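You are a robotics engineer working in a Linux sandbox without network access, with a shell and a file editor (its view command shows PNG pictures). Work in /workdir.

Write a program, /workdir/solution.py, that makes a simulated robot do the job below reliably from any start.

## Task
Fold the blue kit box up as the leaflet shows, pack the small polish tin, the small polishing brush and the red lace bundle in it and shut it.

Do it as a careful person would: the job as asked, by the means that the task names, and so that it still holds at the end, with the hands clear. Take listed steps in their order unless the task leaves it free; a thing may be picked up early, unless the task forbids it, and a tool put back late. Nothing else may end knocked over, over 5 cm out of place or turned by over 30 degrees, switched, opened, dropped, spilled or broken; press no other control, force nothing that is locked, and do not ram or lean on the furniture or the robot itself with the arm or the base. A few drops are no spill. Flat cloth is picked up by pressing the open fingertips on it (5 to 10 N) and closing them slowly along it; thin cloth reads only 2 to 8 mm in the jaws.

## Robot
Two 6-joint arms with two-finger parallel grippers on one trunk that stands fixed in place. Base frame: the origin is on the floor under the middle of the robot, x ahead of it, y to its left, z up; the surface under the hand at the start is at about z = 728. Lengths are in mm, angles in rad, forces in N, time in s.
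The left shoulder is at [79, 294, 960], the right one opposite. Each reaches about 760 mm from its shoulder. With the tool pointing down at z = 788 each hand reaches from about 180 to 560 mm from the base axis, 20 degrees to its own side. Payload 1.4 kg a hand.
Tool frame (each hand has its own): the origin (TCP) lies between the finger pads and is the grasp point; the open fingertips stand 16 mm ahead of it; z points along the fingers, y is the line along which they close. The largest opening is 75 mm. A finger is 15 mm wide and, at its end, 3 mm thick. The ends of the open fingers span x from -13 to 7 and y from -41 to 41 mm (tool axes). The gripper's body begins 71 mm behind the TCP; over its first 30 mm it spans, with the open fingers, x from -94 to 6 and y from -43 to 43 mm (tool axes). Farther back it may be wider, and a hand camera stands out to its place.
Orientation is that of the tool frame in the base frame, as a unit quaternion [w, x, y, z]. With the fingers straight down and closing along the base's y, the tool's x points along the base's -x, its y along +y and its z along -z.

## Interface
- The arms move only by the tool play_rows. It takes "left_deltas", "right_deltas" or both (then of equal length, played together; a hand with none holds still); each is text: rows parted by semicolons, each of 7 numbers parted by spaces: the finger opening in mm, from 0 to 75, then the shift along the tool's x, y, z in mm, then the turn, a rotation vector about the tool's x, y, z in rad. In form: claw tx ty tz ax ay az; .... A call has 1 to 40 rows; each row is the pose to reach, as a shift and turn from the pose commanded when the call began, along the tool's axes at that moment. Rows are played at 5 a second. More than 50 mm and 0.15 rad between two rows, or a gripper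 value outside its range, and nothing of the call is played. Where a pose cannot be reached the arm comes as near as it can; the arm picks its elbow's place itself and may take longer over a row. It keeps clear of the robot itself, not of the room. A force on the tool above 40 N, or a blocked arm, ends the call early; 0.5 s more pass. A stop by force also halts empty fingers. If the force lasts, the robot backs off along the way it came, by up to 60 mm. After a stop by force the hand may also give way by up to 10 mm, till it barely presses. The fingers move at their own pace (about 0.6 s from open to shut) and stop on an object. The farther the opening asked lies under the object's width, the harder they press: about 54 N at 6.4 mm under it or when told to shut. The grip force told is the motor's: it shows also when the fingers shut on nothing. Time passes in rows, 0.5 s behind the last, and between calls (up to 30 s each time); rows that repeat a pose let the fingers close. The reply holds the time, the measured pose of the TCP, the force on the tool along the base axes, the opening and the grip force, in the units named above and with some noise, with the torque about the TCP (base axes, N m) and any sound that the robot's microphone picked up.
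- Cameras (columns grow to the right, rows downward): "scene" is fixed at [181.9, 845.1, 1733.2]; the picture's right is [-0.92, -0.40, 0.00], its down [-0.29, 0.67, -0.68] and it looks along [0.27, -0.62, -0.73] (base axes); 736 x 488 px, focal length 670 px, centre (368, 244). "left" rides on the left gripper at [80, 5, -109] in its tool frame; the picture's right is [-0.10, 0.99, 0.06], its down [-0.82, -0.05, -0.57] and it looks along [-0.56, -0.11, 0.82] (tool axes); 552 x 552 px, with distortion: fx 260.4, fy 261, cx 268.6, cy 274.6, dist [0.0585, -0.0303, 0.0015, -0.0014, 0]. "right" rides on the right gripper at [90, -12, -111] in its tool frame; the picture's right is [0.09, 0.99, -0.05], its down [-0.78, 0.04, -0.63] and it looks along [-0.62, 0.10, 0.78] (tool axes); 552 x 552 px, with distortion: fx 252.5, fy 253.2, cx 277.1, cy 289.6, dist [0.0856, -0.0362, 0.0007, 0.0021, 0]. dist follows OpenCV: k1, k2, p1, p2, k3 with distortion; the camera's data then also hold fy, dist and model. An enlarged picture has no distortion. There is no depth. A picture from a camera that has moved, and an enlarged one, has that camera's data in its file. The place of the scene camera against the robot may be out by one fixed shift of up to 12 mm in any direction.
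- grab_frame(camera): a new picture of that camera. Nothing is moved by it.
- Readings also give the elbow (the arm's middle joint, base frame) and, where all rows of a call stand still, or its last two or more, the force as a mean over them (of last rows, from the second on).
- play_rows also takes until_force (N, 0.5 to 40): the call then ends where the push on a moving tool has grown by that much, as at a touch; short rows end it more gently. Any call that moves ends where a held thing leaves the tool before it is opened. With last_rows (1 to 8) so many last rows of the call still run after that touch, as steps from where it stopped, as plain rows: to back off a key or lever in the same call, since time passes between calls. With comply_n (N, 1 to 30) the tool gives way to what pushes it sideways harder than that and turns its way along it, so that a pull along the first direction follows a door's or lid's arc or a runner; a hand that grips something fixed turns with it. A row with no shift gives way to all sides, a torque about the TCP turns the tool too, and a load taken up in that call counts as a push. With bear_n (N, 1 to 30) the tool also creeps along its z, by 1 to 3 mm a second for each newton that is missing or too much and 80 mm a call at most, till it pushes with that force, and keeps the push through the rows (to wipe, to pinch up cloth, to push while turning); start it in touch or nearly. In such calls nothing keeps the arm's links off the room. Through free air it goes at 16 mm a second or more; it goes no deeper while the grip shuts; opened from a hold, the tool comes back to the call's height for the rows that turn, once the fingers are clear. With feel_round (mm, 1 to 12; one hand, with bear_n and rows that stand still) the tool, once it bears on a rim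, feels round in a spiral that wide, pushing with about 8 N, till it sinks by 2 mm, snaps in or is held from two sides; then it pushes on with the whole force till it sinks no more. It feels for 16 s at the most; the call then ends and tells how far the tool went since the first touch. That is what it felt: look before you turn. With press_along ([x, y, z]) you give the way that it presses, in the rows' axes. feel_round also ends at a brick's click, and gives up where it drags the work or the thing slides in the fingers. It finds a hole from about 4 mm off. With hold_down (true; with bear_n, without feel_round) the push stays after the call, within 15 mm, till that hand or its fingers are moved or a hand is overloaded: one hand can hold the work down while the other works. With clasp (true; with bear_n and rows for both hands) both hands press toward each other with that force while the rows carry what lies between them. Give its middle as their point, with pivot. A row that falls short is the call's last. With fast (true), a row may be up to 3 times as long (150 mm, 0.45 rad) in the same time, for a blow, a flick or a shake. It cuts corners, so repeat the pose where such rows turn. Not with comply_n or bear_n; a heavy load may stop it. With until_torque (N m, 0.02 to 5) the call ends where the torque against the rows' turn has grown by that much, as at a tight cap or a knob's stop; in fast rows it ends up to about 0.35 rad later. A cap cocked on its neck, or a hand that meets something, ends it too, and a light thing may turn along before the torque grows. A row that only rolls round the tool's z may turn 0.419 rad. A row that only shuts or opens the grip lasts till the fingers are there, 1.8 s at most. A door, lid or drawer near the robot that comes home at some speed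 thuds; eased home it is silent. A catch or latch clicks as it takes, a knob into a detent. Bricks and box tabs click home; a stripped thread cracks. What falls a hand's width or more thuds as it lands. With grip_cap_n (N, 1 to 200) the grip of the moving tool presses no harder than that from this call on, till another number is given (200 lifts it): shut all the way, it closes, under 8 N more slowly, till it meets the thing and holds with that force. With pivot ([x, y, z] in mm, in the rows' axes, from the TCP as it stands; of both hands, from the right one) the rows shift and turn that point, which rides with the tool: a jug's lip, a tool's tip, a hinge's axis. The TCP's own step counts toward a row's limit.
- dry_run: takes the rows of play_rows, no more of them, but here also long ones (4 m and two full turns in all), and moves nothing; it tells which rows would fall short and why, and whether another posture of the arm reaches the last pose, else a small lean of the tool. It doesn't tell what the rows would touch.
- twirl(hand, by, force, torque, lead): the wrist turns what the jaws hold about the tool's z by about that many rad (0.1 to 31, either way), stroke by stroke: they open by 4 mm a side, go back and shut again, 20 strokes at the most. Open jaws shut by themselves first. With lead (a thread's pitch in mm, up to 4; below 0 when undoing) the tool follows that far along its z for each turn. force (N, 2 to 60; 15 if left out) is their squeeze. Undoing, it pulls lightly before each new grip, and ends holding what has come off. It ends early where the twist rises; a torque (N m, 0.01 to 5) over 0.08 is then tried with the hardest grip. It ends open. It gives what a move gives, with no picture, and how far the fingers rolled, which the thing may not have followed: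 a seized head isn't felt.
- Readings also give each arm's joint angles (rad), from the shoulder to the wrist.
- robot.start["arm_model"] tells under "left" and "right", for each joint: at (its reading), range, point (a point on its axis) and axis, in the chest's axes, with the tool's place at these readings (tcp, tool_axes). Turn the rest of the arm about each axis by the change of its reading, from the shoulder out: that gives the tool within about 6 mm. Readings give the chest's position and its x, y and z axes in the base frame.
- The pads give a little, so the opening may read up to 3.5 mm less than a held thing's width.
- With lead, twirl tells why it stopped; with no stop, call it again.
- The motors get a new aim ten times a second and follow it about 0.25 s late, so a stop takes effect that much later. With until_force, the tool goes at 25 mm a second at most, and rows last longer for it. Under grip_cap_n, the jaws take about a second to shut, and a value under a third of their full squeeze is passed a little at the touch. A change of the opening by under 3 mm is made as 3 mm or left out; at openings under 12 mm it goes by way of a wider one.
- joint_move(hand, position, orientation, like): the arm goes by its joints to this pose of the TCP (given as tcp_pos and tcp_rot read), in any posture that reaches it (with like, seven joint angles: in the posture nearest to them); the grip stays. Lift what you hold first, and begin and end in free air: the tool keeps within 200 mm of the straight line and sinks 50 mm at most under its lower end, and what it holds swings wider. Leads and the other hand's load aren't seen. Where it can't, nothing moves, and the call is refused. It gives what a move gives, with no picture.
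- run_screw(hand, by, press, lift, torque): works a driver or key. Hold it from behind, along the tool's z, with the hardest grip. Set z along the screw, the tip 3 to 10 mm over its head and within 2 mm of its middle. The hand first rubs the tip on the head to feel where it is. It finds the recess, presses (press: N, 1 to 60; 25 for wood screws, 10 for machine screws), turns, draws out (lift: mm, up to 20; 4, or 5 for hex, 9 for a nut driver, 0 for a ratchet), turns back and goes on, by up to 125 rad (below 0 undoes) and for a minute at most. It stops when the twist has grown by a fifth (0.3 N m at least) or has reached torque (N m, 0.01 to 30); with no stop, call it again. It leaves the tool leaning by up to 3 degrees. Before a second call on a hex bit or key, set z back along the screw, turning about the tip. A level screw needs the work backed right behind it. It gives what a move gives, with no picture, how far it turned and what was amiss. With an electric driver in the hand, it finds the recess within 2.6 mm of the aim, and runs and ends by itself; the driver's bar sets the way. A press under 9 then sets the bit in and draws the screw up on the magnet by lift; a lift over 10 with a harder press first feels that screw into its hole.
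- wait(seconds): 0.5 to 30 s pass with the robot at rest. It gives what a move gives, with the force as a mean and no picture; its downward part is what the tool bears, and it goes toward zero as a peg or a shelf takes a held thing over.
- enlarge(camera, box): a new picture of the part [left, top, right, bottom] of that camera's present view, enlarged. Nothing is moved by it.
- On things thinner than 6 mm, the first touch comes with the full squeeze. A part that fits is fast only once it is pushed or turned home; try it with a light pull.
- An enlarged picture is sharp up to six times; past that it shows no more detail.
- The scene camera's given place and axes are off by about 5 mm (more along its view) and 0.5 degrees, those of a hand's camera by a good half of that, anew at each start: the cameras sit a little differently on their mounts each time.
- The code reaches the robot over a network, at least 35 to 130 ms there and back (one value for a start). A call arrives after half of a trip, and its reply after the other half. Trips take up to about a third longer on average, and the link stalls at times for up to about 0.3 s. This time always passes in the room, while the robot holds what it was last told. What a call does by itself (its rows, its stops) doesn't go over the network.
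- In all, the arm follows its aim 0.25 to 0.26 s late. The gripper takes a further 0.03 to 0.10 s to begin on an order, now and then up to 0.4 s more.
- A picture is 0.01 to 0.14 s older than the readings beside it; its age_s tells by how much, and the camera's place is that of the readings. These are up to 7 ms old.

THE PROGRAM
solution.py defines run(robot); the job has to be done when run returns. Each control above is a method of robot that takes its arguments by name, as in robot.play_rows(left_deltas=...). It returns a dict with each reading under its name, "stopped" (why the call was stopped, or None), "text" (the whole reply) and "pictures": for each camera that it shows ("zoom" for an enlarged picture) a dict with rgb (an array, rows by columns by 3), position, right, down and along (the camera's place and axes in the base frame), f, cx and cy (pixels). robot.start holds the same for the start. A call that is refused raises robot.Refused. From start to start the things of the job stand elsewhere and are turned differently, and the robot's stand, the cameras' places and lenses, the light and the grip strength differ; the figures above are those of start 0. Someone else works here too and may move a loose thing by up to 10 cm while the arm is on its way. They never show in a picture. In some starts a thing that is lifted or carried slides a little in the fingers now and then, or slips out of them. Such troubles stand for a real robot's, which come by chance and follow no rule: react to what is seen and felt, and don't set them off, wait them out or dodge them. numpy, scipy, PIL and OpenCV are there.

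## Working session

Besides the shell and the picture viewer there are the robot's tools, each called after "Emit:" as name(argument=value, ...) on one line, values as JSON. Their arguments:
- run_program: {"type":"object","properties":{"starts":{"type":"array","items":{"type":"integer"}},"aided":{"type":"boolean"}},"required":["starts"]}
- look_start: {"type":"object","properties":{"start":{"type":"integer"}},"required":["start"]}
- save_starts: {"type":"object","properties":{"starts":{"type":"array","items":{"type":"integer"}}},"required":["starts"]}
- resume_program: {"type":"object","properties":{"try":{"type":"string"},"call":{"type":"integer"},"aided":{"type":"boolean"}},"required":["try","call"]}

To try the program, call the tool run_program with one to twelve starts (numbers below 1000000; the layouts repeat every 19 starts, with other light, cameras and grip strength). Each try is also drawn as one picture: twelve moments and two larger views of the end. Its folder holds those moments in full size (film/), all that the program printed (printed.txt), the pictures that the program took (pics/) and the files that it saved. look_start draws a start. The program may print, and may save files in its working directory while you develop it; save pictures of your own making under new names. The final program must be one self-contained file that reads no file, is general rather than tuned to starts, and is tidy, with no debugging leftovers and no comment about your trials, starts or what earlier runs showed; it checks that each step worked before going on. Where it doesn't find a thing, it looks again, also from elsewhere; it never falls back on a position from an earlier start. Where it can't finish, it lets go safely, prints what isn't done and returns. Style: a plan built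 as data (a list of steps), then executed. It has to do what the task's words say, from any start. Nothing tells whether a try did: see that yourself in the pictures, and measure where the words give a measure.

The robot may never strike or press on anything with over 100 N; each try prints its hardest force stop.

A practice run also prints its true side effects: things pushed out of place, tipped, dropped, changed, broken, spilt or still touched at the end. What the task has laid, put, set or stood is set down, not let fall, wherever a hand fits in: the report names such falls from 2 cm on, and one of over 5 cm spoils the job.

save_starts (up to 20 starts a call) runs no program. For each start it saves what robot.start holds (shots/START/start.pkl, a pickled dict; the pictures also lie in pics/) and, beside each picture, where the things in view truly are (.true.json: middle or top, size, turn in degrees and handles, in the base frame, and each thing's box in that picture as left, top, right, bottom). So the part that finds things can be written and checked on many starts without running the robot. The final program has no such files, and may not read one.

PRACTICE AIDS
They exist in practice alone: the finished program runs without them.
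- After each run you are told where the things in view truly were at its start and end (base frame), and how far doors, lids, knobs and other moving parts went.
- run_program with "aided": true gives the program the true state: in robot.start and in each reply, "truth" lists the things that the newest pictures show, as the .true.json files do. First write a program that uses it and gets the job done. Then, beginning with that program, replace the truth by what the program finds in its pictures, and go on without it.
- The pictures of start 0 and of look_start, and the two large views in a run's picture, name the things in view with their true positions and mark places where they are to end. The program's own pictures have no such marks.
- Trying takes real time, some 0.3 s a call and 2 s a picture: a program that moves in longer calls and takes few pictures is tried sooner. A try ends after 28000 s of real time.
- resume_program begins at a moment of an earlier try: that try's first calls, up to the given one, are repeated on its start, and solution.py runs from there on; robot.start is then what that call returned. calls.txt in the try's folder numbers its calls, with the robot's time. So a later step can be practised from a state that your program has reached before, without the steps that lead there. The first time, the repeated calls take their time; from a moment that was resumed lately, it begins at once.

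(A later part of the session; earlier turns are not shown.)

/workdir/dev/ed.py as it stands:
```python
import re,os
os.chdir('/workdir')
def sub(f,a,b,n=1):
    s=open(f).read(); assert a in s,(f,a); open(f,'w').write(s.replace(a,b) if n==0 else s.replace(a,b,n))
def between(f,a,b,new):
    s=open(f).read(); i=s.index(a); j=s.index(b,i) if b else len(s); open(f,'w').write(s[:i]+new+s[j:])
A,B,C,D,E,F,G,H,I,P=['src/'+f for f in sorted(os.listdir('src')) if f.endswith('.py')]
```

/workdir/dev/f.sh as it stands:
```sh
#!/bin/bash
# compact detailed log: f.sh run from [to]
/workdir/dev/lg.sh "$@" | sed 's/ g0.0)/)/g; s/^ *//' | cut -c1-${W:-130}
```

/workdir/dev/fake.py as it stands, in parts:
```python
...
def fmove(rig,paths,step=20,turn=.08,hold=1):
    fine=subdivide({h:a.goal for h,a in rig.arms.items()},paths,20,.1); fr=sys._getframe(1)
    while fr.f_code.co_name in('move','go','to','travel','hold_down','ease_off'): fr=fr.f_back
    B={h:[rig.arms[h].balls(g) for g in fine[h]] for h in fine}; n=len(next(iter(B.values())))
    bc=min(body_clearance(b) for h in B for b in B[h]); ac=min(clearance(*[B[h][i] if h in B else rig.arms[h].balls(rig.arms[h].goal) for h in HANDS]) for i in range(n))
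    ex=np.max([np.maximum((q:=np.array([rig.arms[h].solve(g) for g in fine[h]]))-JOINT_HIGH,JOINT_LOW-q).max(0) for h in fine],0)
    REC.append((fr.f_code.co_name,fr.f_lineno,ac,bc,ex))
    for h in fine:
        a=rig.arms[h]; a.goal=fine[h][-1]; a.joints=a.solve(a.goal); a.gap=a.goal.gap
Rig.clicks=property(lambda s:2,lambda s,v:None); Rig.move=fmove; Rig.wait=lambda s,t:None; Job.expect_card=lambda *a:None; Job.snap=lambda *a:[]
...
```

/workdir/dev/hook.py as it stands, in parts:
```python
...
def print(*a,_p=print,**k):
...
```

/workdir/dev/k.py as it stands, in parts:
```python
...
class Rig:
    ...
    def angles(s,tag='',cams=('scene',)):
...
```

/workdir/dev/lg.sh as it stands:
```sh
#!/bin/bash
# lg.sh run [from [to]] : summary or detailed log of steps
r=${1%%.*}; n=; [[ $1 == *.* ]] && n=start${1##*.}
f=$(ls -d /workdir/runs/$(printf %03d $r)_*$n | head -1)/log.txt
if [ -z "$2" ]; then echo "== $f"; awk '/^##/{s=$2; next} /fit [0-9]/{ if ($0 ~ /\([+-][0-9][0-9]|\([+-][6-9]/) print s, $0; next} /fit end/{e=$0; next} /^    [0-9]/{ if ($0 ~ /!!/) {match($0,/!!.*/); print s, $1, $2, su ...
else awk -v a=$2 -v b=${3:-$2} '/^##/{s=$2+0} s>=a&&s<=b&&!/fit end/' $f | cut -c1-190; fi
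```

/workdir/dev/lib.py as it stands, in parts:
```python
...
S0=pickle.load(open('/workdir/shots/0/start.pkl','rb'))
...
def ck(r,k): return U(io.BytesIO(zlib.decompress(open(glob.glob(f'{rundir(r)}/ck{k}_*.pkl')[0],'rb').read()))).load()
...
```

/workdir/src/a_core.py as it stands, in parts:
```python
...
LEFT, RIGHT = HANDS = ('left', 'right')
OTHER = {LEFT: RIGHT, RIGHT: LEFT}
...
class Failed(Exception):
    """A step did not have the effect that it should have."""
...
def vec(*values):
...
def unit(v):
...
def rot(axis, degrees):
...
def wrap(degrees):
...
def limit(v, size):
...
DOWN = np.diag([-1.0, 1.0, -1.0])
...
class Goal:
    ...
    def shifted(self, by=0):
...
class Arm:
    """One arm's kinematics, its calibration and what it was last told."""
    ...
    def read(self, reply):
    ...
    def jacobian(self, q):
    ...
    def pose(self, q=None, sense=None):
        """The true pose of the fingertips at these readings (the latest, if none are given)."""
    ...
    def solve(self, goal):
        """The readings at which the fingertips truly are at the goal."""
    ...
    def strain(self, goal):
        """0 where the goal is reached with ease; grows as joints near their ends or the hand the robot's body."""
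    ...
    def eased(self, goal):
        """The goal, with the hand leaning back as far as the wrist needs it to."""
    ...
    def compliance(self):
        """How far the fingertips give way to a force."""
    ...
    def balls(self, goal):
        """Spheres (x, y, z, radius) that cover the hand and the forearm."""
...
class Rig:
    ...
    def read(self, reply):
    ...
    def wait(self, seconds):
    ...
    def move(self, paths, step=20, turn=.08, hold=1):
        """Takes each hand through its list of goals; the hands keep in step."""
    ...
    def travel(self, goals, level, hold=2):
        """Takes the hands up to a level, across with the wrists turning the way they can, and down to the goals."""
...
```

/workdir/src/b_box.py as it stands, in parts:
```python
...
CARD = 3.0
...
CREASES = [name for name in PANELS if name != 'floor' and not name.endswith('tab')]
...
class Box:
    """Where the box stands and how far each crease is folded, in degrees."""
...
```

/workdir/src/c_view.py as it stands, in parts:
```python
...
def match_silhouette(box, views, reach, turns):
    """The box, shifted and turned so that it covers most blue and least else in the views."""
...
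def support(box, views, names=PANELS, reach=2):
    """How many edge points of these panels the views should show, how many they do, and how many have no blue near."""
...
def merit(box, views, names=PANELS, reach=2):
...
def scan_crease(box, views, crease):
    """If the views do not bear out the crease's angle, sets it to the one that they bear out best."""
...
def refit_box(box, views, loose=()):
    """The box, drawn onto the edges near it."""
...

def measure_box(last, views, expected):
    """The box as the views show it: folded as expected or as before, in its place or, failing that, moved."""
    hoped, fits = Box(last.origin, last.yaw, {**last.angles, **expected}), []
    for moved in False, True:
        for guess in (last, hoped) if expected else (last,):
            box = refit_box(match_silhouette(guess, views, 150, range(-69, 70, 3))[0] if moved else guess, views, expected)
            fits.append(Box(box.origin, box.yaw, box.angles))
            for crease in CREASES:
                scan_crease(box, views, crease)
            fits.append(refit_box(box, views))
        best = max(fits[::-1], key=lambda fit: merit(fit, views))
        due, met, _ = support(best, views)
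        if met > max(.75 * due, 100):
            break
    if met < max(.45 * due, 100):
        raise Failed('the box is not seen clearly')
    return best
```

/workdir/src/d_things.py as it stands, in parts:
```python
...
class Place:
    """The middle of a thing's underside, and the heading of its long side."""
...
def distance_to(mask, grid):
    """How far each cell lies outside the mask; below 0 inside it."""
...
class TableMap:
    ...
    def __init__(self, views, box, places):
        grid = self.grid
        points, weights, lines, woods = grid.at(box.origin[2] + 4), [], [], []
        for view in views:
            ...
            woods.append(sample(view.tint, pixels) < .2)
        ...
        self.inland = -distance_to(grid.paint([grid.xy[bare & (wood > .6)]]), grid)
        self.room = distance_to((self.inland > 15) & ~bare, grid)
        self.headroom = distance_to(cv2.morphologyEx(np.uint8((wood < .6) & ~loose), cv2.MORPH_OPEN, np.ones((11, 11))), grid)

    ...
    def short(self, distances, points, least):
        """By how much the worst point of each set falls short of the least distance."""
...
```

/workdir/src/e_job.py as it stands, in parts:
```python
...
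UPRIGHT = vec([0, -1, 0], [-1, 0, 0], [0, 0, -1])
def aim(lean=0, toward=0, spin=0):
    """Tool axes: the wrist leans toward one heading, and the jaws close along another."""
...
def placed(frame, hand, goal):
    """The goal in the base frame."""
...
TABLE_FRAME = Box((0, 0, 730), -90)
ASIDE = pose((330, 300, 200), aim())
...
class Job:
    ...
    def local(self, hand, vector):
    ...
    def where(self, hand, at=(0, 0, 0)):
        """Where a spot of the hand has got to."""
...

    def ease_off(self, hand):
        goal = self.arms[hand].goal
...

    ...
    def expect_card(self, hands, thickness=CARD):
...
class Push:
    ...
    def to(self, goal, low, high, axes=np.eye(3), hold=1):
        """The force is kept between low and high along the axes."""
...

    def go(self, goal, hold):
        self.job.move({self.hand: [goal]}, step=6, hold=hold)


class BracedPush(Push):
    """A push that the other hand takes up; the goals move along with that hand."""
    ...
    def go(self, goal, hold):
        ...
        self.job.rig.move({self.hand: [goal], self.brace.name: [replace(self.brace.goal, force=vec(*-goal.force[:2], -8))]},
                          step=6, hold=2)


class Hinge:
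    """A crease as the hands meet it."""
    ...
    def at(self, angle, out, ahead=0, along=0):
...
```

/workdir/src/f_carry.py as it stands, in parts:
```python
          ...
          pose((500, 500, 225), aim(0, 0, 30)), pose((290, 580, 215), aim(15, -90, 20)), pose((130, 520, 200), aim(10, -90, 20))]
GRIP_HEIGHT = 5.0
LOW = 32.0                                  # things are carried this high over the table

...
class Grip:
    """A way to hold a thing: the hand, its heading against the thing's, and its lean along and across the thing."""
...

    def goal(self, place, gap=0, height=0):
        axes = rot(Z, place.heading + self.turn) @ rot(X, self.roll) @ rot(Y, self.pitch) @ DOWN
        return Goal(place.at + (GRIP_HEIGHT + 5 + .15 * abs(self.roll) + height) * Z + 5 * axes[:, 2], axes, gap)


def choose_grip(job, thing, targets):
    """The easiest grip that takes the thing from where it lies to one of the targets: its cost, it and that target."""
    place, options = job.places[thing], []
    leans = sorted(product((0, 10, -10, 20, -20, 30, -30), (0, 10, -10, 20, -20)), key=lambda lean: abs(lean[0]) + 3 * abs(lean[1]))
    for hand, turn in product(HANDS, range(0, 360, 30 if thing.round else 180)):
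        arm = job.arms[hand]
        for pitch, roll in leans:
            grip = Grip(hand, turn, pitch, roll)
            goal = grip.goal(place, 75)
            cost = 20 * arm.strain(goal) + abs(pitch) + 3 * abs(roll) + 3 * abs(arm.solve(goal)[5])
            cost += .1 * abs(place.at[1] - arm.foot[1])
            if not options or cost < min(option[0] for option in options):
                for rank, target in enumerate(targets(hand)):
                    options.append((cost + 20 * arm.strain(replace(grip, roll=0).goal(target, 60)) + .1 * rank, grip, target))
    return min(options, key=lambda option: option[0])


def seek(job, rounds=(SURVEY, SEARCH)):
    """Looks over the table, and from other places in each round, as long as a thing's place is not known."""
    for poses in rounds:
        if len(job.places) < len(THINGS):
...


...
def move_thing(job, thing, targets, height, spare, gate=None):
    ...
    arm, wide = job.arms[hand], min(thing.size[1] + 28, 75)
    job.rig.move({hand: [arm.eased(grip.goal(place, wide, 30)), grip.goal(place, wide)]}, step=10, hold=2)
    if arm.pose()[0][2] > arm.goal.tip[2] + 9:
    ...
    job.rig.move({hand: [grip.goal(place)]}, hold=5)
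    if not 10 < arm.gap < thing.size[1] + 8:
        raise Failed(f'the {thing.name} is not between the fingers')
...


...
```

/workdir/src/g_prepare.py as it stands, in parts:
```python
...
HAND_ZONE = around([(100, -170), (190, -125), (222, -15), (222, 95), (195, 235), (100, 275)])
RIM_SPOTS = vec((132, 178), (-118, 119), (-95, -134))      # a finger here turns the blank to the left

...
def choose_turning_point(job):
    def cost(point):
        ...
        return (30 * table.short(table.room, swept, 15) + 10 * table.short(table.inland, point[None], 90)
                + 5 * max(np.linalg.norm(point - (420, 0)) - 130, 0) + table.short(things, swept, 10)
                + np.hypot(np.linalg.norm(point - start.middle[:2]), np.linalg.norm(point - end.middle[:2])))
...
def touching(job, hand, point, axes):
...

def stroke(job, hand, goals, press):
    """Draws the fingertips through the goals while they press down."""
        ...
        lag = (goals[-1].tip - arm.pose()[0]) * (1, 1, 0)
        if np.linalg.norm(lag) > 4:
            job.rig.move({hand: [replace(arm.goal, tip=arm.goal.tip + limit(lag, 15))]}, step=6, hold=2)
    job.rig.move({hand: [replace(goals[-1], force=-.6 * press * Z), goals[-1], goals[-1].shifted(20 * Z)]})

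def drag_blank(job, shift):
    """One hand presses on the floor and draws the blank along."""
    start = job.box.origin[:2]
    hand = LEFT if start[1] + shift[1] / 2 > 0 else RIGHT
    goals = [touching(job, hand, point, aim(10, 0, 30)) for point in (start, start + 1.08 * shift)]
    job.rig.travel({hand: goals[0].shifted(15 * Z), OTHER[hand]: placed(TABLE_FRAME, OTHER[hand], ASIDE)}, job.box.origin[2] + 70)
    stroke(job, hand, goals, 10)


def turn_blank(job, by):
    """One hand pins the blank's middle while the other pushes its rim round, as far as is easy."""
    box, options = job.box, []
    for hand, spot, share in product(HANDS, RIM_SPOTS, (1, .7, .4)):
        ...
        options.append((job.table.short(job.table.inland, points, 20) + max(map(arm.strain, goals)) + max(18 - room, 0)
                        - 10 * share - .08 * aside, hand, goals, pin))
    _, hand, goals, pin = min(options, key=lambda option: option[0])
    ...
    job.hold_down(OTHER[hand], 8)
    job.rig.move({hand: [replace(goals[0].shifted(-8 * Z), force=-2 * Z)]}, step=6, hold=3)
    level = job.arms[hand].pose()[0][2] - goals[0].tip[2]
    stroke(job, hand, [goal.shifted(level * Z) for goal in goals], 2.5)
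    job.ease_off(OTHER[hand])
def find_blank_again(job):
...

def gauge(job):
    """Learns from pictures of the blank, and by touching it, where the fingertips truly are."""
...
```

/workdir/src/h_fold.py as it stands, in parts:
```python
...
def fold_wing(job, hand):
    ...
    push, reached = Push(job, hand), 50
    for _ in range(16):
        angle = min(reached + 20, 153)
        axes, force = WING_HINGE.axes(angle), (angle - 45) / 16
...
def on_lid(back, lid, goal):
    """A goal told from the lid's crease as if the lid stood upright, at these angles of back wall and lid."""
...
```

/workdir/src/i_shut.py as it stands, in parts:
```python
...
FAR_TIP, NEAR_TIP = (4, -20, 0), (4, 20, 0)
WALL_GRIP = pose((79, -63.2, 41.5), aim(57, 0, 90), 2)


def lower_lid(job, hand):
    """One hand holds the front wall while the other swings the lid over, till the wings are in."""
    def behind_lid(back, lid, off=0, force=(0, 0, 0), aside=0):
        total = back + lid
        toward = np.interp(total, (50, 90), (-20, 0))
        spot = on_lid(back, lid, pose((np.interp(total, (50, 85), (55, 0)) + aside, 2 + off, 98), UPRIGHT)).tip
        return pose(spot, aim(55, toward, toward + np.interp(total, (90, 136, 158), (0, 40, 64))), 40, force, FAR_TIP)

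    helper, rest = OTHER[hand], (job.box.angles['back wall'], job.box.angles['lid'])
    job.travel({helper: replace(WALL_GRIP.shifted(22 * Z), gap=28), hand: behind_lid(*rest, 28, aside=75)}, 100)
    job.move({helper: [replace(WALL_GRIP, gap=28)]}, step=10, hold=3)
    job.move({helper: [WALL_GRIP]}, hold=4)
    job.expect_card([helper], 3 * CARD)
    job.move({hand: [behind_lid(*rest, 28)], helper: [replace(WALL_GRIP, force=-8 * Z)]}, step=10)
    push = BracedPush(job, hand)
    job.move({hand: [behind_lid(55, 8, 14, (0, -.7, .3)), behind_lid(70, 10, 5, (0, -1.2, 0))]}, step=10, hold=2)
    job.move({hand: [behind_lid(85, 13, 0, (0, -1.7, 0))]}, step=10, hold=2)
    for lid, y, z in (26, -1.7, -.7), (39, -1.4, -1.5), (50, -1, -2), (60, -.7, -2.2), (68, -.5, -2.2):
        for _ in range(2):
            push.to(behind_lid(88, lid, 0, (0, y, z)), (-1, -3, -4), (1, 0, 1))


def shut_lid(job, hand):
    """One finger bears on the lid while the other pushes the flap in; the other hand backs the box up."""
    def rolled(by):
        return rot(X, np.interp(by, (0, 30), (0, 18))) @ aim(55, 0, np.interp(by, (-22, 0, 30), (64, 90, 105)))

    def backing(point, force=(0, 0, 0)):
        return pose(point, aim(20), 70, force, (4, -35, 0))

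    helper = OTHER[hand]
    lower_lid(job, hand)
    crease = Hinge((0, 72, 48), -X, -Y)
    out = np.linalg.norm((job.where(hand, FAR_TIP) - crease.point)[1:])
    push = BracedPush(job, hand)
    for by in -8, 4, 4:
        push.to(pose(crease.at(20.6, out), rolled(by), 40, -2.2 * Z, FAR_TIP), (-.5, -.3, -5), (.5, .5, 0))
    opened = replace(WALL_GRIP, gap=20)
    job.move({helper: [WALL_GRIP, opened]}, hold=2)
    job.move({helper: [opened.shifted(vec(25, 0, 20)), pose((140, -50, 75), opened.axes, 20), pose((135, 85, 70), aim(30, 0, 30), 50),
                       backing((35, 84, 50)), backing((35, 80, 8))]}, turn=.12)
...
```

View /workdir/pics/s.png

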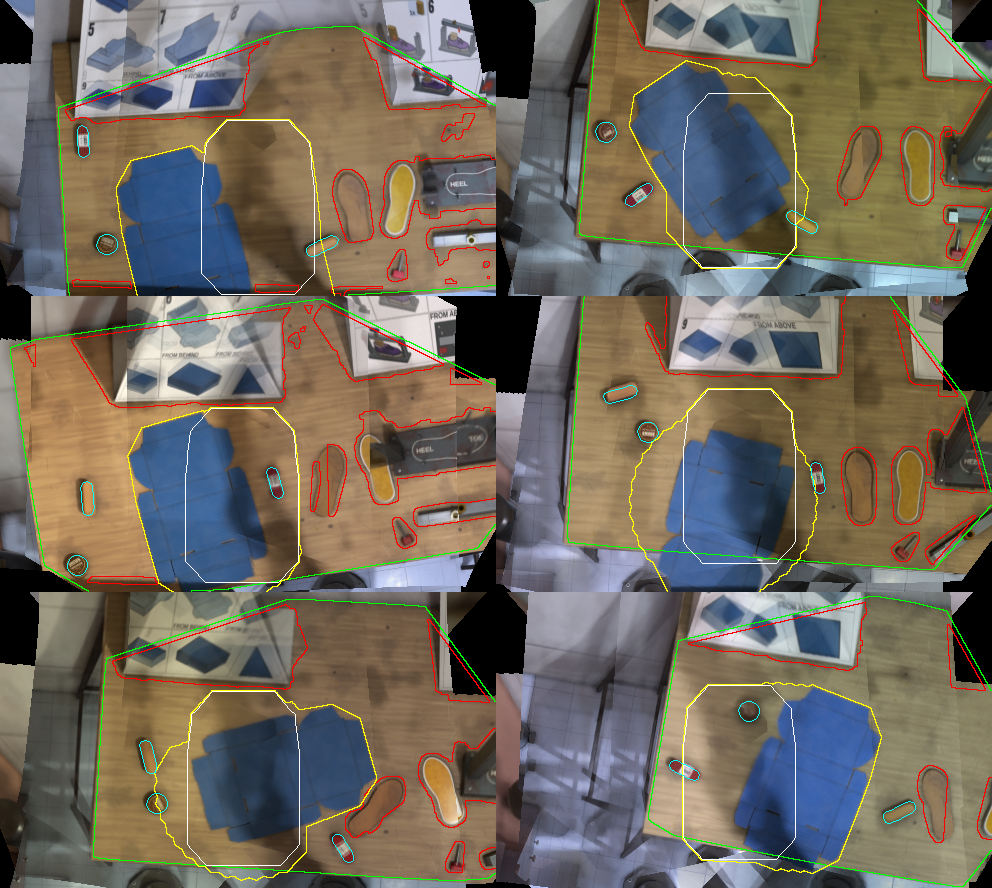

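```bash
cd /workdir && cat > /tmp/e1.py <<'EOF'
exec(open('/workdir/dev/ed.py').read())
# table map / turning point / drag / turn
sub(D,"self.room = distance_to((self.inland > 15) & ~bare, grid)","self.room = distance_to((self.inland > 15) & (grid.xy[..., 0] > 215) & ~bare, grid)")
sub(G,"+ 5 * max(np.linalg.norm(point - (420, 0)) - 130, 0) + table.short(things, swept, 10)",
      "+ 5 * max(np.linalg.norm(point - (420, 0)) - 130, 0) + 20 * max(350 - point[0], 0) + table.short(things, swept, 10)")
sub(G,"RIM_SPOTS = vec((132, 178), (-118, 119), (-95, -134))      # a finger here turns the blank to the left",
      "RIM_SPOTS = vec((132, 178), (-118, 119), (-144, -55), (-95, -134))      # a finger here turns the blank to the left")
between(G,"def drag_blank(job, shift):","def turn_blank",'''def drag_blank(job, shift):
    """One hand presses on the blank, near its middle, and draws it along."""
    middle = job.box.middle[:2] + 20 * unit(shift)
    hand = LEFT if middle[1] + shift[1] / 2 > 0 else RIGHT
    ways = [[touching(job, hand, middle + (ahead, 0) + share * shift, aim(10, 0, 30)) for share in (0, 1.08)]
            for ahead in (0, 25, -25, 50, -50, 75, -75)]
    goals = min(ways, key=lambda way: sum(job.arms[hand].strain(goal) + max(lean_of(goal) - 16, 0) for goal in way))
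    job.rig.travel({hand: goals[0].shifted(15 * Z), OTHER[hand]: placed(TABLE_FRAME, OTHER[hand], ASIDE)}, job.box.origin[2] + 70)
    stroke(job, hand, goals, 10)


''')
sub(G,'''def stroke(job''','''def lean_of(goal):
    return np.degrees(np.arccos(min(-goal.axes[2, 2], 1)))


def stroke(job''')
sub(G,"""                        - 10 * share - .08 * aside, hand, goals, pin))""","""                        + max(map(lean_of, goals)) - 10 * share - .08 * aside, hand, goals, pin))""")
sub(G,"""        if np.linalg.norm(lag) > 4:
""","""        if np.linalg.norm(lag) > 4 and not arm.strain(arm.goal.shifted(limit(lag, 15))) > 12:
""")
between(G,"    for _ in range(16):\n        find_blank_again","def gauge",'''    for slack in np.linspace(1, 2.2, 16):
        find_blank_again(job)
        turn = wrap(station.yaw - job.box.yaw)
        shift = (station.middle[:2] if abs(turn) < 15 else job.turning_point) - job.box.middle[:2]
        if abs(turn) > 3 * slack and np.linalg.norm(shift) < 30:
            turn_blank(job, np.clip(turn, -62, 62))
        elif np.linalg.norm(shift) > 6 * slack:
            drag_blank(job, limit(shift, 140))
        else:
            return
    raise Failed('the flat box does not follow the hands')


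''')
sub(G,"np.linalg.norm(lag) > 4 and not arm.strain(arm.goal.shifted(limit(lag, 15))) > 12:","np.linalg.norm(lag) > 4 and arm.strain(arm.goal.shifted(limit(lag, 15))) < 14:")

# measure_box
between(C,"def measure_box(last, views, expected):",None,'''def measure_box(last, views, expected):
    """The box as the views show it: folded as expected, as before or sprung half way back; in its place or moved."""
    fits = []
    for moved, shares in (False, (0, 1)), (False, (.55,)), (True, (0, 1)):
        for share in shares if expected else shares[1:]:
            guess = Box(last.origin, last.yaw, {crease: angle + share * (expected.get(crease, angle) - angle)
                                                for crease, angle in last.angles.items()})
            box = refit_box(match_silhouette(guess, views, 150, range(-69, 70, 3))[0] if moved else guess, views, expected)
            fits.append(Box(box.origin, box.yaw, box.angles))
            for crease in CREASES:
                scan_crease(box, views, crease)
            fits.append(refit_box(box, views))
        best = max(fits[::-1], key=lambda fit: merit(fit, views))
        due, met, _ = support(best, views)
        if met > max(.75 * due, 100):
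            break
    if met < max(.45 * due, 100):
        raise Failed('the box is not seen clearly')
    return best
''')

# grasp
sub(F,"GRIP_HEIGHT = 5.0\n","")
between(F,"    def goal(self, place, gap=0, height=0):","def seek(job",'''    def goal(self, place, gap=0, height=0):
        """At height 0 the fingertips are just off the table."""
        axes = rot(Z, place.heading + self.turn) @ rot(X, self.roll) @ rot(Y, self.pitch) @ DOWN
        return pose(place.at + (9 + .25 * abs(self.roll) + height) * Z, axes, gap, at=(-2, 0, -6))


def choose_grip(job, thing, targets):
    """The easiest grip that takes the thing from where it lies to one of the targets: its cost, it and that target."""
    place, options = job.places[thing], []
    rolls = range(-10, 11, 10) if thing.round else range(-20, 21, 10)
    leans = sorted(product(range(-40, 31, 10), rolls), key=lambda lean: abs(lean[0]) + 3 * abs(lean[1]))
    for hand, turn in product(HANDS, range(0, 360, 30 if thing.round else 180)):
        arm = job.arms[hand]
        for pitch, roll in leans:
            grip = Grip(hand, turn, pitch, roll)
            goal = grip.goal(place, 75)
            cost = 20 * arm.strain(goal) + abs(pitch) + 3 * abs(roll) + 3 * abs(arm.solve(goal)[5])
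            cost += .1 * abs(place.at[1] - arm.foot[1])
            if not options or cost < min(option[0] for option in options):
                for rank, target in enumerate(targets(hand)):
                    options.append((cost + 20 * arm.strain(replace(grip, roll=0).goal(target, 60)) + .1 * rank, grip, target))
    return min(options, key=lambda option: option[0])


''')
between(F,"    job.rig.move({hand: [arm.eased(grip.goal(place, wide, 30))","    if not 10 < arm.gap",'''    job.rig.move({hand: [arm.eased(grip.goal(place, wide, 30)), grip.goal(place, wide)]}, step=10)
    off = job.feel_table(hand) + 3
    if off > 11:
        raise Failed(f'the fingers do not get down beside the {thing.name}')
    job.rig.move({hand: [grip.goal(place, wide, off), grip.goal(place, 0, off)]}, hold=5)
''')
sub(E,"    def ease_off(self, hand):",'''    def feel_table(self, hand):
        """Lowers the hand till it touches; tells how far over its former goal that is."""
        arm = self.arms[hand]
        goal = arm.goal
        self.rig.move({hand: [replace(goal.shifted(-10 * Z), force=-1.5 * Z)]}, step=6, hold=3)
        return arm.pose()[0][2] - goal.tip[2]

    def ease_off(self, hand):''')
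sub(G,"""    job.rig.move({hand: [replace(goals[0].shifted(-8 * Z), force=-2 * Z)]}, step=6, hold=3)
    level = job.arms[hand].pose()[0][2] - goals[0].tip[2]
""","""    job.rig.move({hand: goals[:1]}, step=6, hold=0)
    level = job.feel_table(hand)
""")

# shut
between(I,"def lower_lid(job, hand):",None,'''def lower_lid(job, hand):
    """One hand holds the front wall while the other swings the lid over, till the wings are in."""
    def behind_lid(back, lid, off=0, force=(0, 0, 0), aside=0):
        back, lid = np.maximum((back, lid), np.minimum(rest, (88, 68)))
        total = back + lid
        toward = np.interp(total, (50, 90), (-20, 0))
        spot = on_lid(back, lid, pose((np.interp(total, (50, 85), (55, 0)) + aside, 2 + off, 98), UPRIGHT)).tip
        return pose(spot, aim(55, toward, toward + np.interp(total, (90, 136, 158), (0, 40, 64))), 40, force, FAR_TIP)

    helper, rest = OTHER[hand], (job.box.angles['back wall'], job.box.angles['lid'])
    job.travel({helper: replace(WALL_GRIP.shifted(22 * Z), gap=28), hand: behind_lid(*rest, 28, aside=75)}, 100)
    job.move({helper: [replace(WALL_GRIP, gap=28)]}, step=10, hold=3)
    job.move({helper: [WALL_GRIP]}, hold=4)
    job.expect_card([helper], 3 * CARD)
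    job.move({hand: [behind_lid(*rest, 28)], helper: [replace(WALL_GRIP, force=-8 * Z)]}, step=10)
    push = BracedPush(job, hand)
    job.move({hand: [behind_lid(55, 8, 14, (0, -.7, .3)), behind_lid(70, 10, 5, (0, -1.2, 0))]}, step=10, hold=2)
    job.move({hand: [behind_lid(85, 13, 0, (0, -1.7, 0))]}, step=10, hold=2)
    for lid, y, z in (26, -1.7, -.7), (39, -1.4, -1.5), (50, -1, -2), (60, -.7, -2.2), (68, -.5, -2.2):
        for _ in range(2):
            push.to(behind_lid(88, lid, 0, (0, y, z)), (-1, -3, -4), (1, 0, 1))


def rolled(by):
    """The hand lies along the lid; rolling it takes the near finger down in front of the flap."""
    return rot(X, np.interp(by, (0, 30), (0, 18))) @ aim(55, 0, np.interp(by, (-22, 0, 30), (64, 90, 105)))


def backing(point, force=(0, 0, 0)):
    return pose(point, aim(20), 70, force, (4, -35, 0))


def hold_lid_ajar(job, hand, out):
    """The far finger keeps the lid where the wings are in and the flap still clears the wall."""
    push = BracedPush(job, hand)
    for by in -8, 4, 4:
        push.to(pose(LID_HINGE.at(21.5, out), rolled(by), 40, -1.8 * Z, FAR_TIP), (-.5, -1, -5), (.5, .5, 1))


def tuck_flap(job, hand):
    """The near finger pushes the flap over the wall, then takes it down behind it."""
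    def push_to(y, z, by, force):
        push.to(pose((0, y, z), rolled(by), 40, (0, force, -1.2), NEAR_TIP), (-1.5, 0, -6), (1.5, 12, 2))
        return job.where(hand, NEAR_TIP)[1]

    push = BracedPush(job, hand)
    for stage in (-56, 82, 10, 1), (-53, 80, 12, 2), (-47, 77, 16, 4), (-47, 76, 17, 4):
        push_to(*stage)
    if any(push_to(-44, 73, 22, 5.5) > -48 for _ in range(4)):
        for stage in (-44, 70, 23), (-44, 66, 25), (-44, 62, 26), (-45, 58, 28), (-45, 55, 28), (-46, 52, 28), (-46, 52, 28):
            reached = push_to(*stage, 5.5)
        return reached > -52
    return False


def press_lid(job, hand):
    """Tells whether the lid went all the way down."""
    spot, push = job.where(hand, FAR_TIP), BracedPush(job, hand)
    for by in 20, 0, -15:
        push.go(pose(spot, rolled(by), 40, -2 * Z, FAR_TIP))
    for z in 60, 60, 53, 53, 49, 49:
        push.to(pose((0, spot[1] - 3, z), rolled(-15), 40, -2 * Z, FAR_TIP), (-.5, -.3, -6), (.5, .5, 0))
    job.rig.wait(4)
    return job.where(hand, FAR_TIP)[2] < 54


def shut_lid(job, hand):
    """One hand works the lid and its flap; once the wings are in, the other one backs the box up."""
    helper, opened = OTHER[hand], replace(WALL_GRIP, gap=20)
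    lower_lid(job, hand)
    out = np.linalg.norm((job.where(hand, FAR_TIP) - LID_HINGE.point)[1:])
    hold_lid_ajar(job, hand, out)
    job.move({helper: [WALL_GRIP, opened]}, hold=2)
    job.move({helper: [opened.shifted(vec(25, 0, 20)), pose((140, -50, 75), opened.axes, 20), pose((135, 85, 70), aim(30, 0, 30), 50),
                       backing((35, 84, 50)), backing((35, 80, 8))]}, turn=.12)
    job.move({helper: [backing((35, 75, 2)), backing((35, 75, 0), -8 * Z)]}, step=5)
    for _ in range(3):
        hold_lid_ajar(job, hand, out)
        if tuck_flap(job, hand) and press_lid(job, hand):
            break
    job.ease_off(hand)
    job.move({helper: [backing((35, 75, 0)), backing((35, 88, 10)), backing((60, 90, 90))]})
''')
sub(I,"WALL_GRIP = pose((79, -63.2, 41.5), aim(57, 0, 90), 2)\n","WALL_GRIP = pose((79, -63.2, 41.5), aim(57, 0, 90), 2)\nLID_HINGE = Hinge((0, 72, 48), -X, -Y)\n")
sub(E,"    def go(self, goal, hold):\n        goal, (tip","    def go(self, goal, hold=1):\n        goal, (tip")
sub(E,"                          step=6, hold=2)\n\n\nclass Hinge","                          step=6, hold=hold + 1)\n\n\nclass Hinge")
EOF
python3 /tmp/e1.py && cd dev && cat > /tmp/t.py <<'EOF'
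exec(open('/workdir/dev/lib.py').read())
a=Arm('right',S0)
for p in range(-50,41,10):
    g=Grip('right',0,p,0).goal(Place(vec(450,-200,728),0),75); b=a.balls(g)[[0,1,2,3,4,7,8,9,10]]; print(p,g.tip,g.axes[:,2],(b[:,2]-b[:,3]-728).min())
for by in (-15,4,10,22,28):
    print(by, rolled(by)@vec(*FAR_TIP), rolled(by)@vec(*NEAR_TIP))
EOF
python3 /tmp/t.py; sed -i 's/a.joints=a.solve(a.goal); a.gap=a.goal.gap/a.joints=a.solve(a.goal); a.gap=a.goal.gap/' fake.py; python3 fake.py 390 10; python3 fake.py 340 -20; python3 t13.py 63.4 519
```

```text
6 fold the right side up | 
7 fold the left side up | 
8 fold the right back ear in | fold_e:68 a20;
9 fold the left back ear in | fold_e:68 a20;
10 loosen the back wall | 
11 move the tray to where the front wall can be worked | 
12 fold the right front ear in | 
13 fold the left front ear in | 
14 loosen the front wall | rock:106 b14; rock:108 b14;
15 roll the front wall over and lock it | roll_f:137 b11; roll_f:147 a21; roll_f:151 a21; roll_f:153 a21; roll_f:154 a17; lock_f:170 a17; lock_f:174 a17; lock_f:175 a16;
16 move the tray to where the lid can be worked | 
17 loosen the lid wings | 
18 fold the right lid wing in | 
19 fold the left lid wing in | 
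20 raise the back wall and fold the flap in | raise_:251 J3-0.04;
24 shut the lid | 
6 fold the right side up | 
7 fold the left side up | 
8 fold the right back ear in | fold_e:68 a20;
9 fold the left back ear in | fold_e:68 a20;
10 loosen the back wall | grip_s:74 b13; grip_s:75 b5; grip_s:76 b5; rock:106 b5 J4+0.02; rock:108 b5 J4+0.02; releas:81 b5; releas:82 b5;
11 move the tray to where the front wall can be worked | 
12 fold the right front ear in | 
13 fold the left front ear in | 
14 loosen the front wall | rock:106 b14; rock:108 b14;
15 roll the front wall over and lock it | roll_f:137 b11; roll_f:147 a21; roll_f:151 a21; roll_f:153 a21; roll_f:154 a17; lock_f:170 a17; lock_f:174 a17; lock_f:175 a16;
16 move the tray to where the lid can be worked | 
17 loosen the lid wings | 
18 fold the right lid wing in | 
19 fold the left lid wing in | 
20 raise the back wall and fold the flap in | 
24 shut the lid | 
[838. 744.  72.] {'front wall': 87, 'wall top': 84, 'inner wall': 95, 'back wall': 53, 'lid': 48, 'flap': 51, 'right side': 94, 'right front ear': 88, 'right back ear': 92, 'right wing': 104, 'left side': 85, 'left front ear': 84, 'left back ear': 85, 'left wing': 97}Traceback (most recent call last):
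  File "/tmp/t.py", line 1, in <module>
    exec(open('/workdir/dev/lib.py').read())
    ~~~~^^^^^^^^^^^^^^^^^^^^^^^^^^^^^^^^^^^^
  File "<string>", line 4, in <module>
ModuleNotFoundError: No module named 'util'
```

```bash
cd /workdir/dev && PYTHONPATH=. python3 /tmp/t.py
```

```text
Traceback (most recent call last):
  File "/tmp/t.py", line 1, in <module>
    exec(open('/workdir/dev/lib.py').read())
    ~~~~^^^^^^^^^^^^^^^^^^^^^^^^^^^^^^^^^^^^
  File "<string>", line 3, in <module>
  File "/workdir/src/a_core.py", line 6, in <module>
    import cv2
ModuleNotFoundError: No module named 'cv2'
```

```bash
cd /workdir/dev && cp /tmp/t.py tt.py && python3 tt.py
```

```text
-50 [ 453.3 -200.   731.6] [ 0.8  0.  -0.6] -3.1992747270688824
-40 [ 452.3 -200.   731.1] [ 0.6  0.  -0.8] 23.91722862806762
-30 [ 451.3 -200.   730.8] [ 0.5  0.  -0.9] 46.13139720814411
-20 [ 450.2 -200.   730.7] [ 0.3  0.  -0.9] 46.54955743971527
-10 [ 449.1 -200.   730.7] [ 0.2  0.  -1. ] 45.1583345020108
0 [ 448. -200.  731.] [ 0.  0. -1.] 42.0
10 [ 447.  -200.   731.4] [-0.2  0.  -1. ] 37.170518329332026
20 [ 446.1 -200.   732. ] [-0.3  0.  -0.9] 30.816630846734597
30 [ 445.3 -200.   732.8] [-0.5  0.  -0.9] 16.621778264910745
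40 [ 444.6 -200.   733.7] [-0.6  0.  -0.8] -1.5143225372215738
-15 [ 5.7 17.8 -8.1] [ -1.3 -20.3   1.9]
4 [ 1.9 20.2 -1.9] [  2.7 -19.7  -4.7]
10 [ 1.3 20.4  0.3] [  3.3 -19.   -6.7]
22 [ 0.1 19.9  4.6] [  4.4 -16.9 -10.5]
28 [-0.5 19.3  6.6] [  5.  -15.6 -12.2]
```

```bash
cd /workdir && sed -i 's/FAR_TIP)\[2\] < 54/FAR_TIP)[2] < 53/' src/i_shut.py && python3 dev/mk.py @63.4:24
```

```text
resume 063_start4 call 469
```

Emit:
resume_program(try="063_start4", call=469, aided=true)

```text
start 4: the program ran to its end; ended at 1298 s after 94 calls; force stops 0; side effects: none; picture: runs/065_start4/film.png
truly, at the start (base frame, mm): blue kit box middle [452.0, -37.0, 729.0], turned -163.0 degrees; small polish tin middle [384.0, 229.0, 737.0], turned -152.0 degrees; blue kit box inside top [453.0, -39.0, 731.0], turned -163.0 degrees; small polishing brush middle [500.0, 252.0, 739.0], turned 15.0 degrees; red lace bundle middle [278.0, -240.0, 737.0], turned 34.0 degrees; blue kit box inner wall middle [412.0, 98.0, 729.0], turned to 0.0 degrees (shut 90.0, open 0.0); blue kit box wall top middle [419.0, 73.0, 729.0], turned to -0.0 degrees (shut 90.0, open 0.0); blue kit box front wall middle [427.0, 48.0, 729.0], turned to -0.0 degrees (shut 90.0, open 0.0); blue kit box right side middle [338.0, -71.0, 729.0], turned to 0.0 degrees (shut 90.0, open 0.0); blue kit box right front ear middle [312.0, 17.0, 729.0], turned to -0.0 degrees (shut 90.0, open 0.0); blue kit box left front ear middle [540.0, 85.0, 729.0], turned to -0.0 degrees (shut 90.0, open 0.0); blue kit box right back ear middle [364.0, -156.0, 729.0], turned to 0.0 degrees (shut 90.0, open 0.0); blue kit box right lid wing middle [398.0, -237.0, 729.0], turned to 0.0 degrees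 (shut 90.0, open 0.0); blue kit box back wall middle [478.0, -123.0, 729.0], turned to -0.0 degrees (shut 90.0, open 0.0); blue kit box left side middle [567.0, -3.0, 729.0], turned to 0.0 degrees (shut 90.0, open 0.0); shaped foam pad middle [382.0, -323.0, 733.0], turned -44.0 degrees
truly, at the end (base frame, mm): blue kit box middle [345.0, 23.0, 729.0], turned -160.0 degrees; small polish tin middle [386.0, 27.0, 740.0], turned 126.0 degrees; blue kit box inside top [345.0, 21.0, 731.0], turned -160.0 degrees; small polishing brush middle [423.0, 42.0, 742.0], turned -70.0 degrees; red lace bundle middle [331.0, 3.0, 740.0], turned -73.0 degrees; blue kit box lid flap middle [387.0, -94.0, 869.0], turned to 104.0 degrees (shut 90.0, open 0.0); blue kit box lid middle [387.0, -94.0, 810.0], turned to 44.7 degrees (shut 90.0, open 0.0); blue kit box right lid wing middle [298.0, -111.0, 817.0], turned to 99.3 degrees (shut 90.0, open 0.0); blue kit box left lid wing middle [466.0, -50.0, 817.0], turned to 100.3 degrees (shut 90.0, open 0.0); blue kit box wall top middle [323.0, 82.0, 775.0], turned to 85.9 degrees (shut 90.0, open 0.0); blue kit box front wall middle [322.0, 86.0, 752.0], turned to 89.4 degrees (shut 90.0, open 0.0); blue kit box inner wall middle [324.0, 79.0, 753.0], turned to 93.2 degrees (shut 90.0, open 0.0); blue kit box back wall middle [374.0, -59.0, 740.0], turned to 28.0 degrees (shut 90.0, open 0.0); blue kit box right back ear middle [300.0, -61.0, 752.0], turned to 89.5 degrees (shut 90.0, open 0.0); blue kit box left side middle [436.0, 56.0, 752.0], turned to 88.9 degrees (shut 90.0, open 0.0); blue kit box left back ear middle [434.0, -13.0, 752.0], turned to 87.7 degrees (shut 90.0, open 0.0)
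truly, parts that move: blue kit box inner wall turns from 90 (shut) to 0 (open) degrees: 0 at the start, 0 to 108.3 on the way, 93.2 at the end; blue kit box wall top turns from 90 (shut) to 0 (open) degrees: -0 at the start, -0 to 99.3 on the way, 85.9 at the end; blue kit box front wall turns from 90 (shut) to 0 (open) degrees: -0 at the start, -0 to 90.8 on the way, 89.4 at the end; blue kit box right side turns from 90 (shut) to 0 (open) degrees: 0 at the start, 0 to 146.5 on the way, 89.8 at the end; blue kit box right front ear turns from 90 (shut) to 0 (open) degrees: -0 at the start, -27.9 to 154.9 on the way, 89.6 at the end; blue kit box left front ear turns from 90 (shut) to 0 (open) degrees: -0 at the start, -28 to 148.5 on the way, 89.6 at the end; blue kit box right back ear turns from 90 (shut) to 0 (open) degrees: 0 at the start, -27.9 to 158.5 on the way, 89.5 at the end; blue kit box right lid wing turns from 90 (shut) to 0 (open) degrees: 0 at the start, -0.3 to 172 on the way, 99.3 at the end
shut the lid: a move was cut short (stopped in row 3 (right hand): the held thing left the tool; the commanded pose is now the measured one)
shut the lid: the box is not seen clearly
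shut the lid: the left jaws read 2.0 mm where they should hold 9 mm of card
shut the lid: the box is not seen clearly
shut the lid: the left jaws read 2.0 mm where they should hold 9 mm of card
shut the lid: the box is not seen clearly
Not done: shut the lid
```

```bash
cd /workdir && W=160 dev/f.sh 65 24 | sed -n '15,62p'
```

```text
483 lower_lid  r(-7,-27,111 lag -1,-1,1 F 0,0,-2 g40.0) l(79,-65,40 lag 0,2,2 F 0,0,-8 g8.8)
484 lower_lid  r(-8,-34,102 lag 1,-3,-4 F 0,0,-2 g40.0) l(78,-65,39 lag 1,2,2 F 0,0,-8 g8.8) l=62
485 lower_lid  r(-8,-33,103 lag 2,-4,-4 F -1,0,-2 g40.0) l(79,-65,39 lag 0,2,2 F -1,0,-8 g8.8)
486 hold_lid_  r(-6,-39,94 lag 1,-1,-4 F 0,0,-2 g40.0) l(79,-65,39 lag 0,2,2 F 0,0,-8 g8.8) l=68
487 hold_lid_  r(-6,-44,92 lag 4,3,-6 F 0,0,-2 g40.0) l(79,-65,39 lag 0,2,2 F 0,0,-8 g8.8) f=68
488 hold_lid_  r(-6,-45,92 lag 4,3,-5 F 0,0,-3 g40.0) l(78,-65,39 lag 1,2,2 F 0,0,-8 g8.8)
489 shut_lid  l(77,-66,42 lag 2,3,0 g20.0) l=69 box394,10,-90.6
490 shut_lid  l(1,82,19 lag 1,2,1 g69.6) bw=87
491 shut_lid  l(4,80,12 lag -2,-1,0 F 0,0,-8 g69.6)
492 hold_lid_  r(-3,-39,87 lag -1,-1,4 F 0,0,-2 g40.0) l(4,80,12 lag -2,-1,0 F 0,0,-8 g69.6) bw=90 l=71 f=63
493 hold_lid_  r(1,-45,83 lag -3,4,3 F 1,0,-1 g40.0) l(4,80,12 lag -2,-1,0 F 1,0,-8 g69.6)
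494 hold_lid_  r(1,-45,83 lag -3,4,3 F 0,0,-1 g40.0) l(4,80,12 lag -2,-1,0 F 0,0,-8 g69.6)
495 push_to  r(0,-41,86 lag -4,4,3 F 0,1,-1 g40.0) l(5,79,12 lag -3,0,0 F 0,-1,-8 g69.6) f=66 box397,11,-90.6
496 push_to  r(1,-38,80 lag -5,4,7 F -1,3,-2 g40.0) l(3,78,12 lag -1,1,0 F -1,-3,-8 g69.6) l=74 f=76
497 push_to  r(3,-35,79 lag -6,5,6 F -1,5,-1 g40.4) l(4,77,12 lag -2,2,0 F -1,-5,-8 g69.6) f=83
498 push_to  r(0,-36,80 lag -5,4,5 F -2,5,-1 g40.4) l(4,76,12 lag -2,3,0 F -2,-5,-8 g69.6)
499 push_to  r(0,-36,79 lag -4,6,4 F -2,6,-1 g40.4) l(3,75,12 lag -1,4,0 F -2,-6,-8 g69.6)
500 push_to  r(0,-27,83 lag -5,-5,0 F -2,7,-1 g40.4) l(3,75,12 lag -1,4,0 F -2,-7,-8 g69.6) l=72 f=111
501 push_to  r(-1,-29,78 lag -4,-4,2 F -2,6,0 g40.4) l(4,75,12 lag -1,4,0 F -2,-6,-8 g69.6) l=75 f=113
502 push_to  r(-3,-29,76 lag -3,-4,1 F -2,6,0 g40.4) l(4,75,12 lag -1,4,0 F -2,-6,-8 g69.6)
503 push_to  r(-6,-28,75 lag -1,-5,-1 F -2,5,0 g40.4) l(3,75,12 lag -1,4,0 F -2,-5,-8 g69.6) f=118
504 push_to  r(-8,-27,76 lag 2,-7,-5 F -1,5,1 g40.4) l(3,76,12 lag -1,3,0 F -1,-5,-8 g69.6) f=120
505 push_to  r(-9,-24,75 lag 3,-9,-8 F 0,4,1 g40.0) l(4,76,12 lag -2,3,0 F 0,-4,-8 g69.6) bw=88 l=72
506 push_to  r(-10,-25,73 lag 3,-9,-8 F 0,3,2 g40.0) l(4,76,12 lag -2,3,0 F 0,-3,-8 g69.6) f=122 box398,10,-89.4
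507 push_to  r(-10,-25,72 lag 3,-9,-8 F 1,2,2 g40.0) l(5,78,12 lag -3,1,0 F 1,-2,-8 g69.6)
508 press_lid  r(-11,-27,76 lag 0,1,-1 F 0,0,-2 g40.4) l(4,80,13 lag -2,-1,-1 F 0,0,-8 g69.6) l=70 f=116
>> stopped in row 3 (right hand): the held thing left the tool; the commanded pose is now the measured one
509 press_lid  r(-14,-28,80 lag 0,0,0 g40.0) l(3,80,15 lag 0,0,0 g69.6) f=113
shut the lid: a move was cut short (stopped in row 3 (right hand): the held thing left the tool; the commanded pose is now the measured one)
510 let_go  l(2,79,14 lag 1,0,0 g69.6) r(-13,-28,79 lag -1,0,1 g40.0)
511 let_go  l(1,80,15 lag 2,0,-1 g74.4) r(-14,-30,79 lag 0,2,1 g54.0) f=91
512 let_go  l(14,80,88 lag 1,0,5 g74.4) r(12,-24,106 lag 3,-5,-6 g54.0) bw=80 l=62 f=75 box398,-1,-85.4
515 travel  l(140,100,150 lag 0,0,0) r(133,104,153 lag 7,-4,-3 g7.2) bw=50 l=47 f=172 lbe=88 box431,-182,-82.0
518 travel  l(135,-15,115 lag 0,0,0) r(135,-7,126 lag 0,-8,-11 g7.2) bw=15 l=80 box340,-32,-169.6
shut the lid: the box is not seen clearly
521 let_go  l(135,-15,116 lag 1,0,-1) r(137,-7,130 lag -2,1,-4 g7.2) bw=22 l=71
522 let_go  l(135,-15,116 lag 1,0,-1) r(136,-6,129 lag -1,-1,-4 g21.2) bw=40 l=50 f=151 box354,-41,-160.1
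523 let_go  l(134,-13,152 lag 1,-2,-2) r(136,-9,159 lag -2,1,2 g21.2) l=41 f=150 box357,-48,-162.0
526 travel  l(80,-66,59 lag -1,3,4 g28.0) r(121,206,83 lag -1,0,-1 g40.4) bw=23 l=35 f=104 box368,-17,-132.2
527 lower_lid  l(80,-66,38 lag -1,2,4 g28.0)
528 lower_lid  l(81,-66,37 lag -2,3,4 g2.0)
shut the lid: the left jaws read 2.0 mm where they should hold 9 mm of card
529 let_go  l(81,-68,34 lag -1,2,3 g2.0) r(121,207,84 lag 0,0,-1 g40.4)
530 let_go  l(81,-68,33 lag -1,2,4 g16.0) r(121,207,84 lag 0,0,-1 g54.4)
531 let_go  l(109,-60,96 lag 1,-5,-3 g16.0) r(149,196,98 lag 0,1,5 g54.4)
534 travel  l(140,101,151 lag 0,-1,-1) r(141,100,148 lag -1,0,2)
537 travel  l(135,-15,115 lag 0,0,0) r(137,-12,118 lag -2,-3,-3) bw=15 l=41 f=128 box348,14,-155.2
shut the lid: the box is not seen clearly
```

View /workdir/runs/065_start4/film.png

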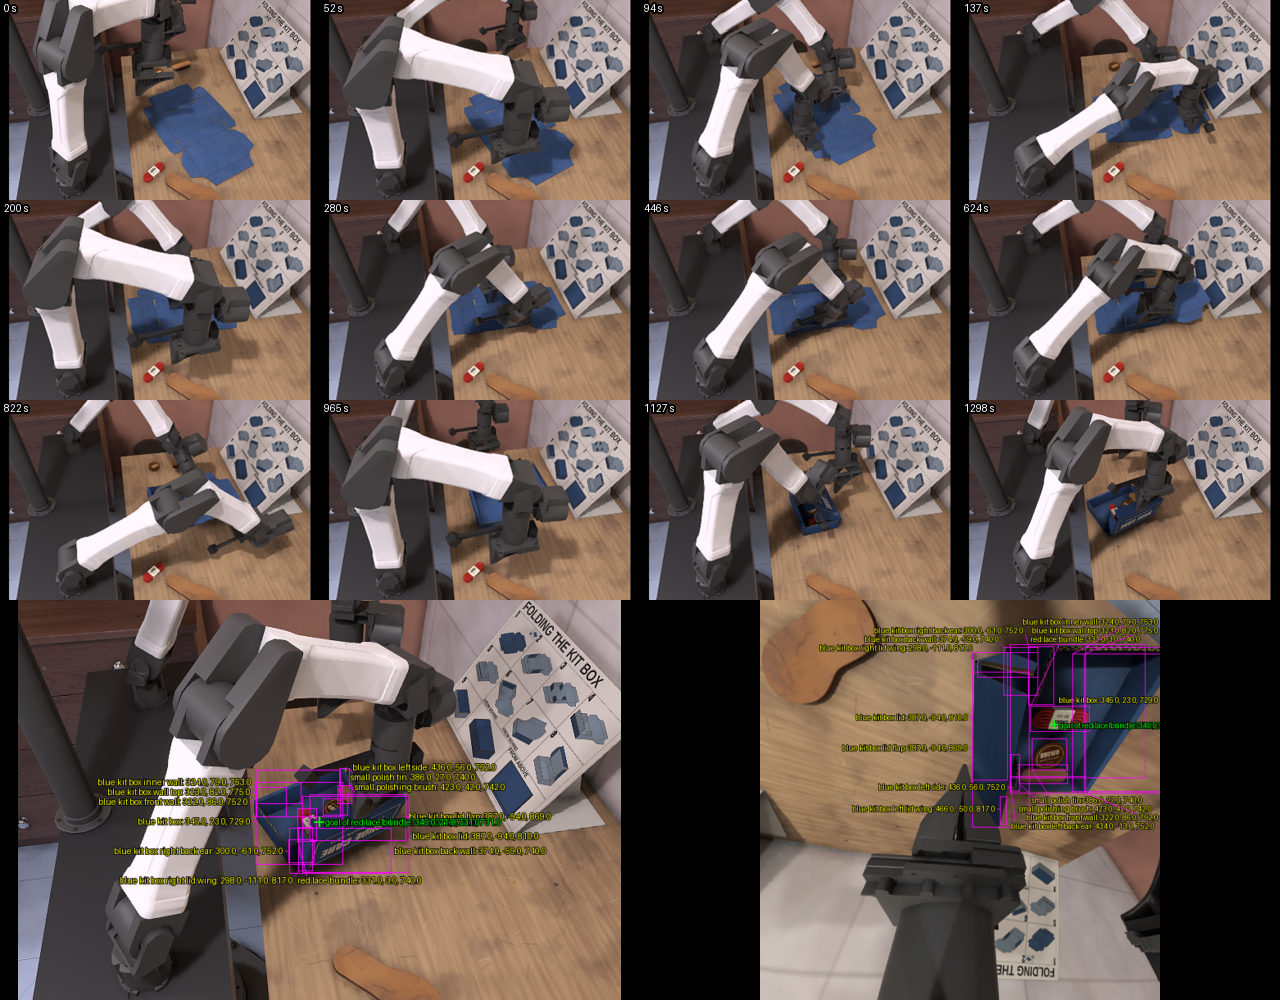

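```bash
cd /workdir/dev && cat > tt.py <<'EOF'
exec(open('/workdir/dev/lib.py').read())
np.set_printoptions(precision=2)
job=ck('63.4',24); a=job.arms['right']
g=placed(job.box,'right',pose((0,-44,62),rolled(26),40,(0,0,0),NEAR_TIP)); a.joints=a.solve(g); print(a.joints)
W=job.local('right',np.eye(3)); C=W.T@a.compliance()@W; print(C,np.linalg.eigh(C)); print((W.T@a.jacobian(a.joints)))
print(np.linalg.solve(C,vec(2,-7,-5)*.5), job.local('right',g.axes[:,2]))
for p in (-56,82,10),(-53,80,12),(-47,77,16),(-44,73,22),(-44,66,25),(-45,58,28),(-46,52,28):
    print(p,a.solve(placed(job.box,'right',pose((0,*p[:2]),rolled(p[2]),40,(0,0,0),NEAR_TIP)))*100)
EOF
python3 tt.py
```

```text
[ 0.67  0.44  2.41 -0.63  0.6   1.07]
[[ 4.    0.45 -3.69]
 [ 0.45  6.73  3.6 ]
 [-3.69  3.6   7.12]] EighResult(eigenvalues=array([ 0.51,  5.92, 11.42]), eigenvectors=array([[ 0.69,  0.64, -0.34],
       [-0.4 ,  0.73,  0.55],
       [ 0.6 , -0.24,  0.76]]))
[[-306.71   87.29  234.55  101.13 -100.65   -6.43]
 [-329.74 -111.86 -300.56 -129.6  -150.9    36.45]
 [   0.   -424.66 -313.29 -184.47   42.71   23.8 ]]
[ 0.76 -0.81  0.46] [-0.82  0.15 -0.55]
(-56, 82, 10) [ 62.84  38.59 230.12 -36.92  69.98  87.93]
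(-53, 80, 12) [ 63.05  39.07 230.92 -39.39  68.94  90.53]
(-47, 77, 16) [ 63.47  39.86 232.44 -44.07  66.87  95.76]
(-44, 73, 22) [ 65.18  40.09 236.95 -52.88  63.02 102.77]
(-44, 66, 25) [ 66.35  42.12 239.98 -60.06  60.86 106.09]
(-45, 58, 28) [ 67.74  44.79 243.22 -68.14  58.52 109.31]
(-46, 52, 28) [ 67.96  47.13 243.75 -71.08  58.35 109.14]
```

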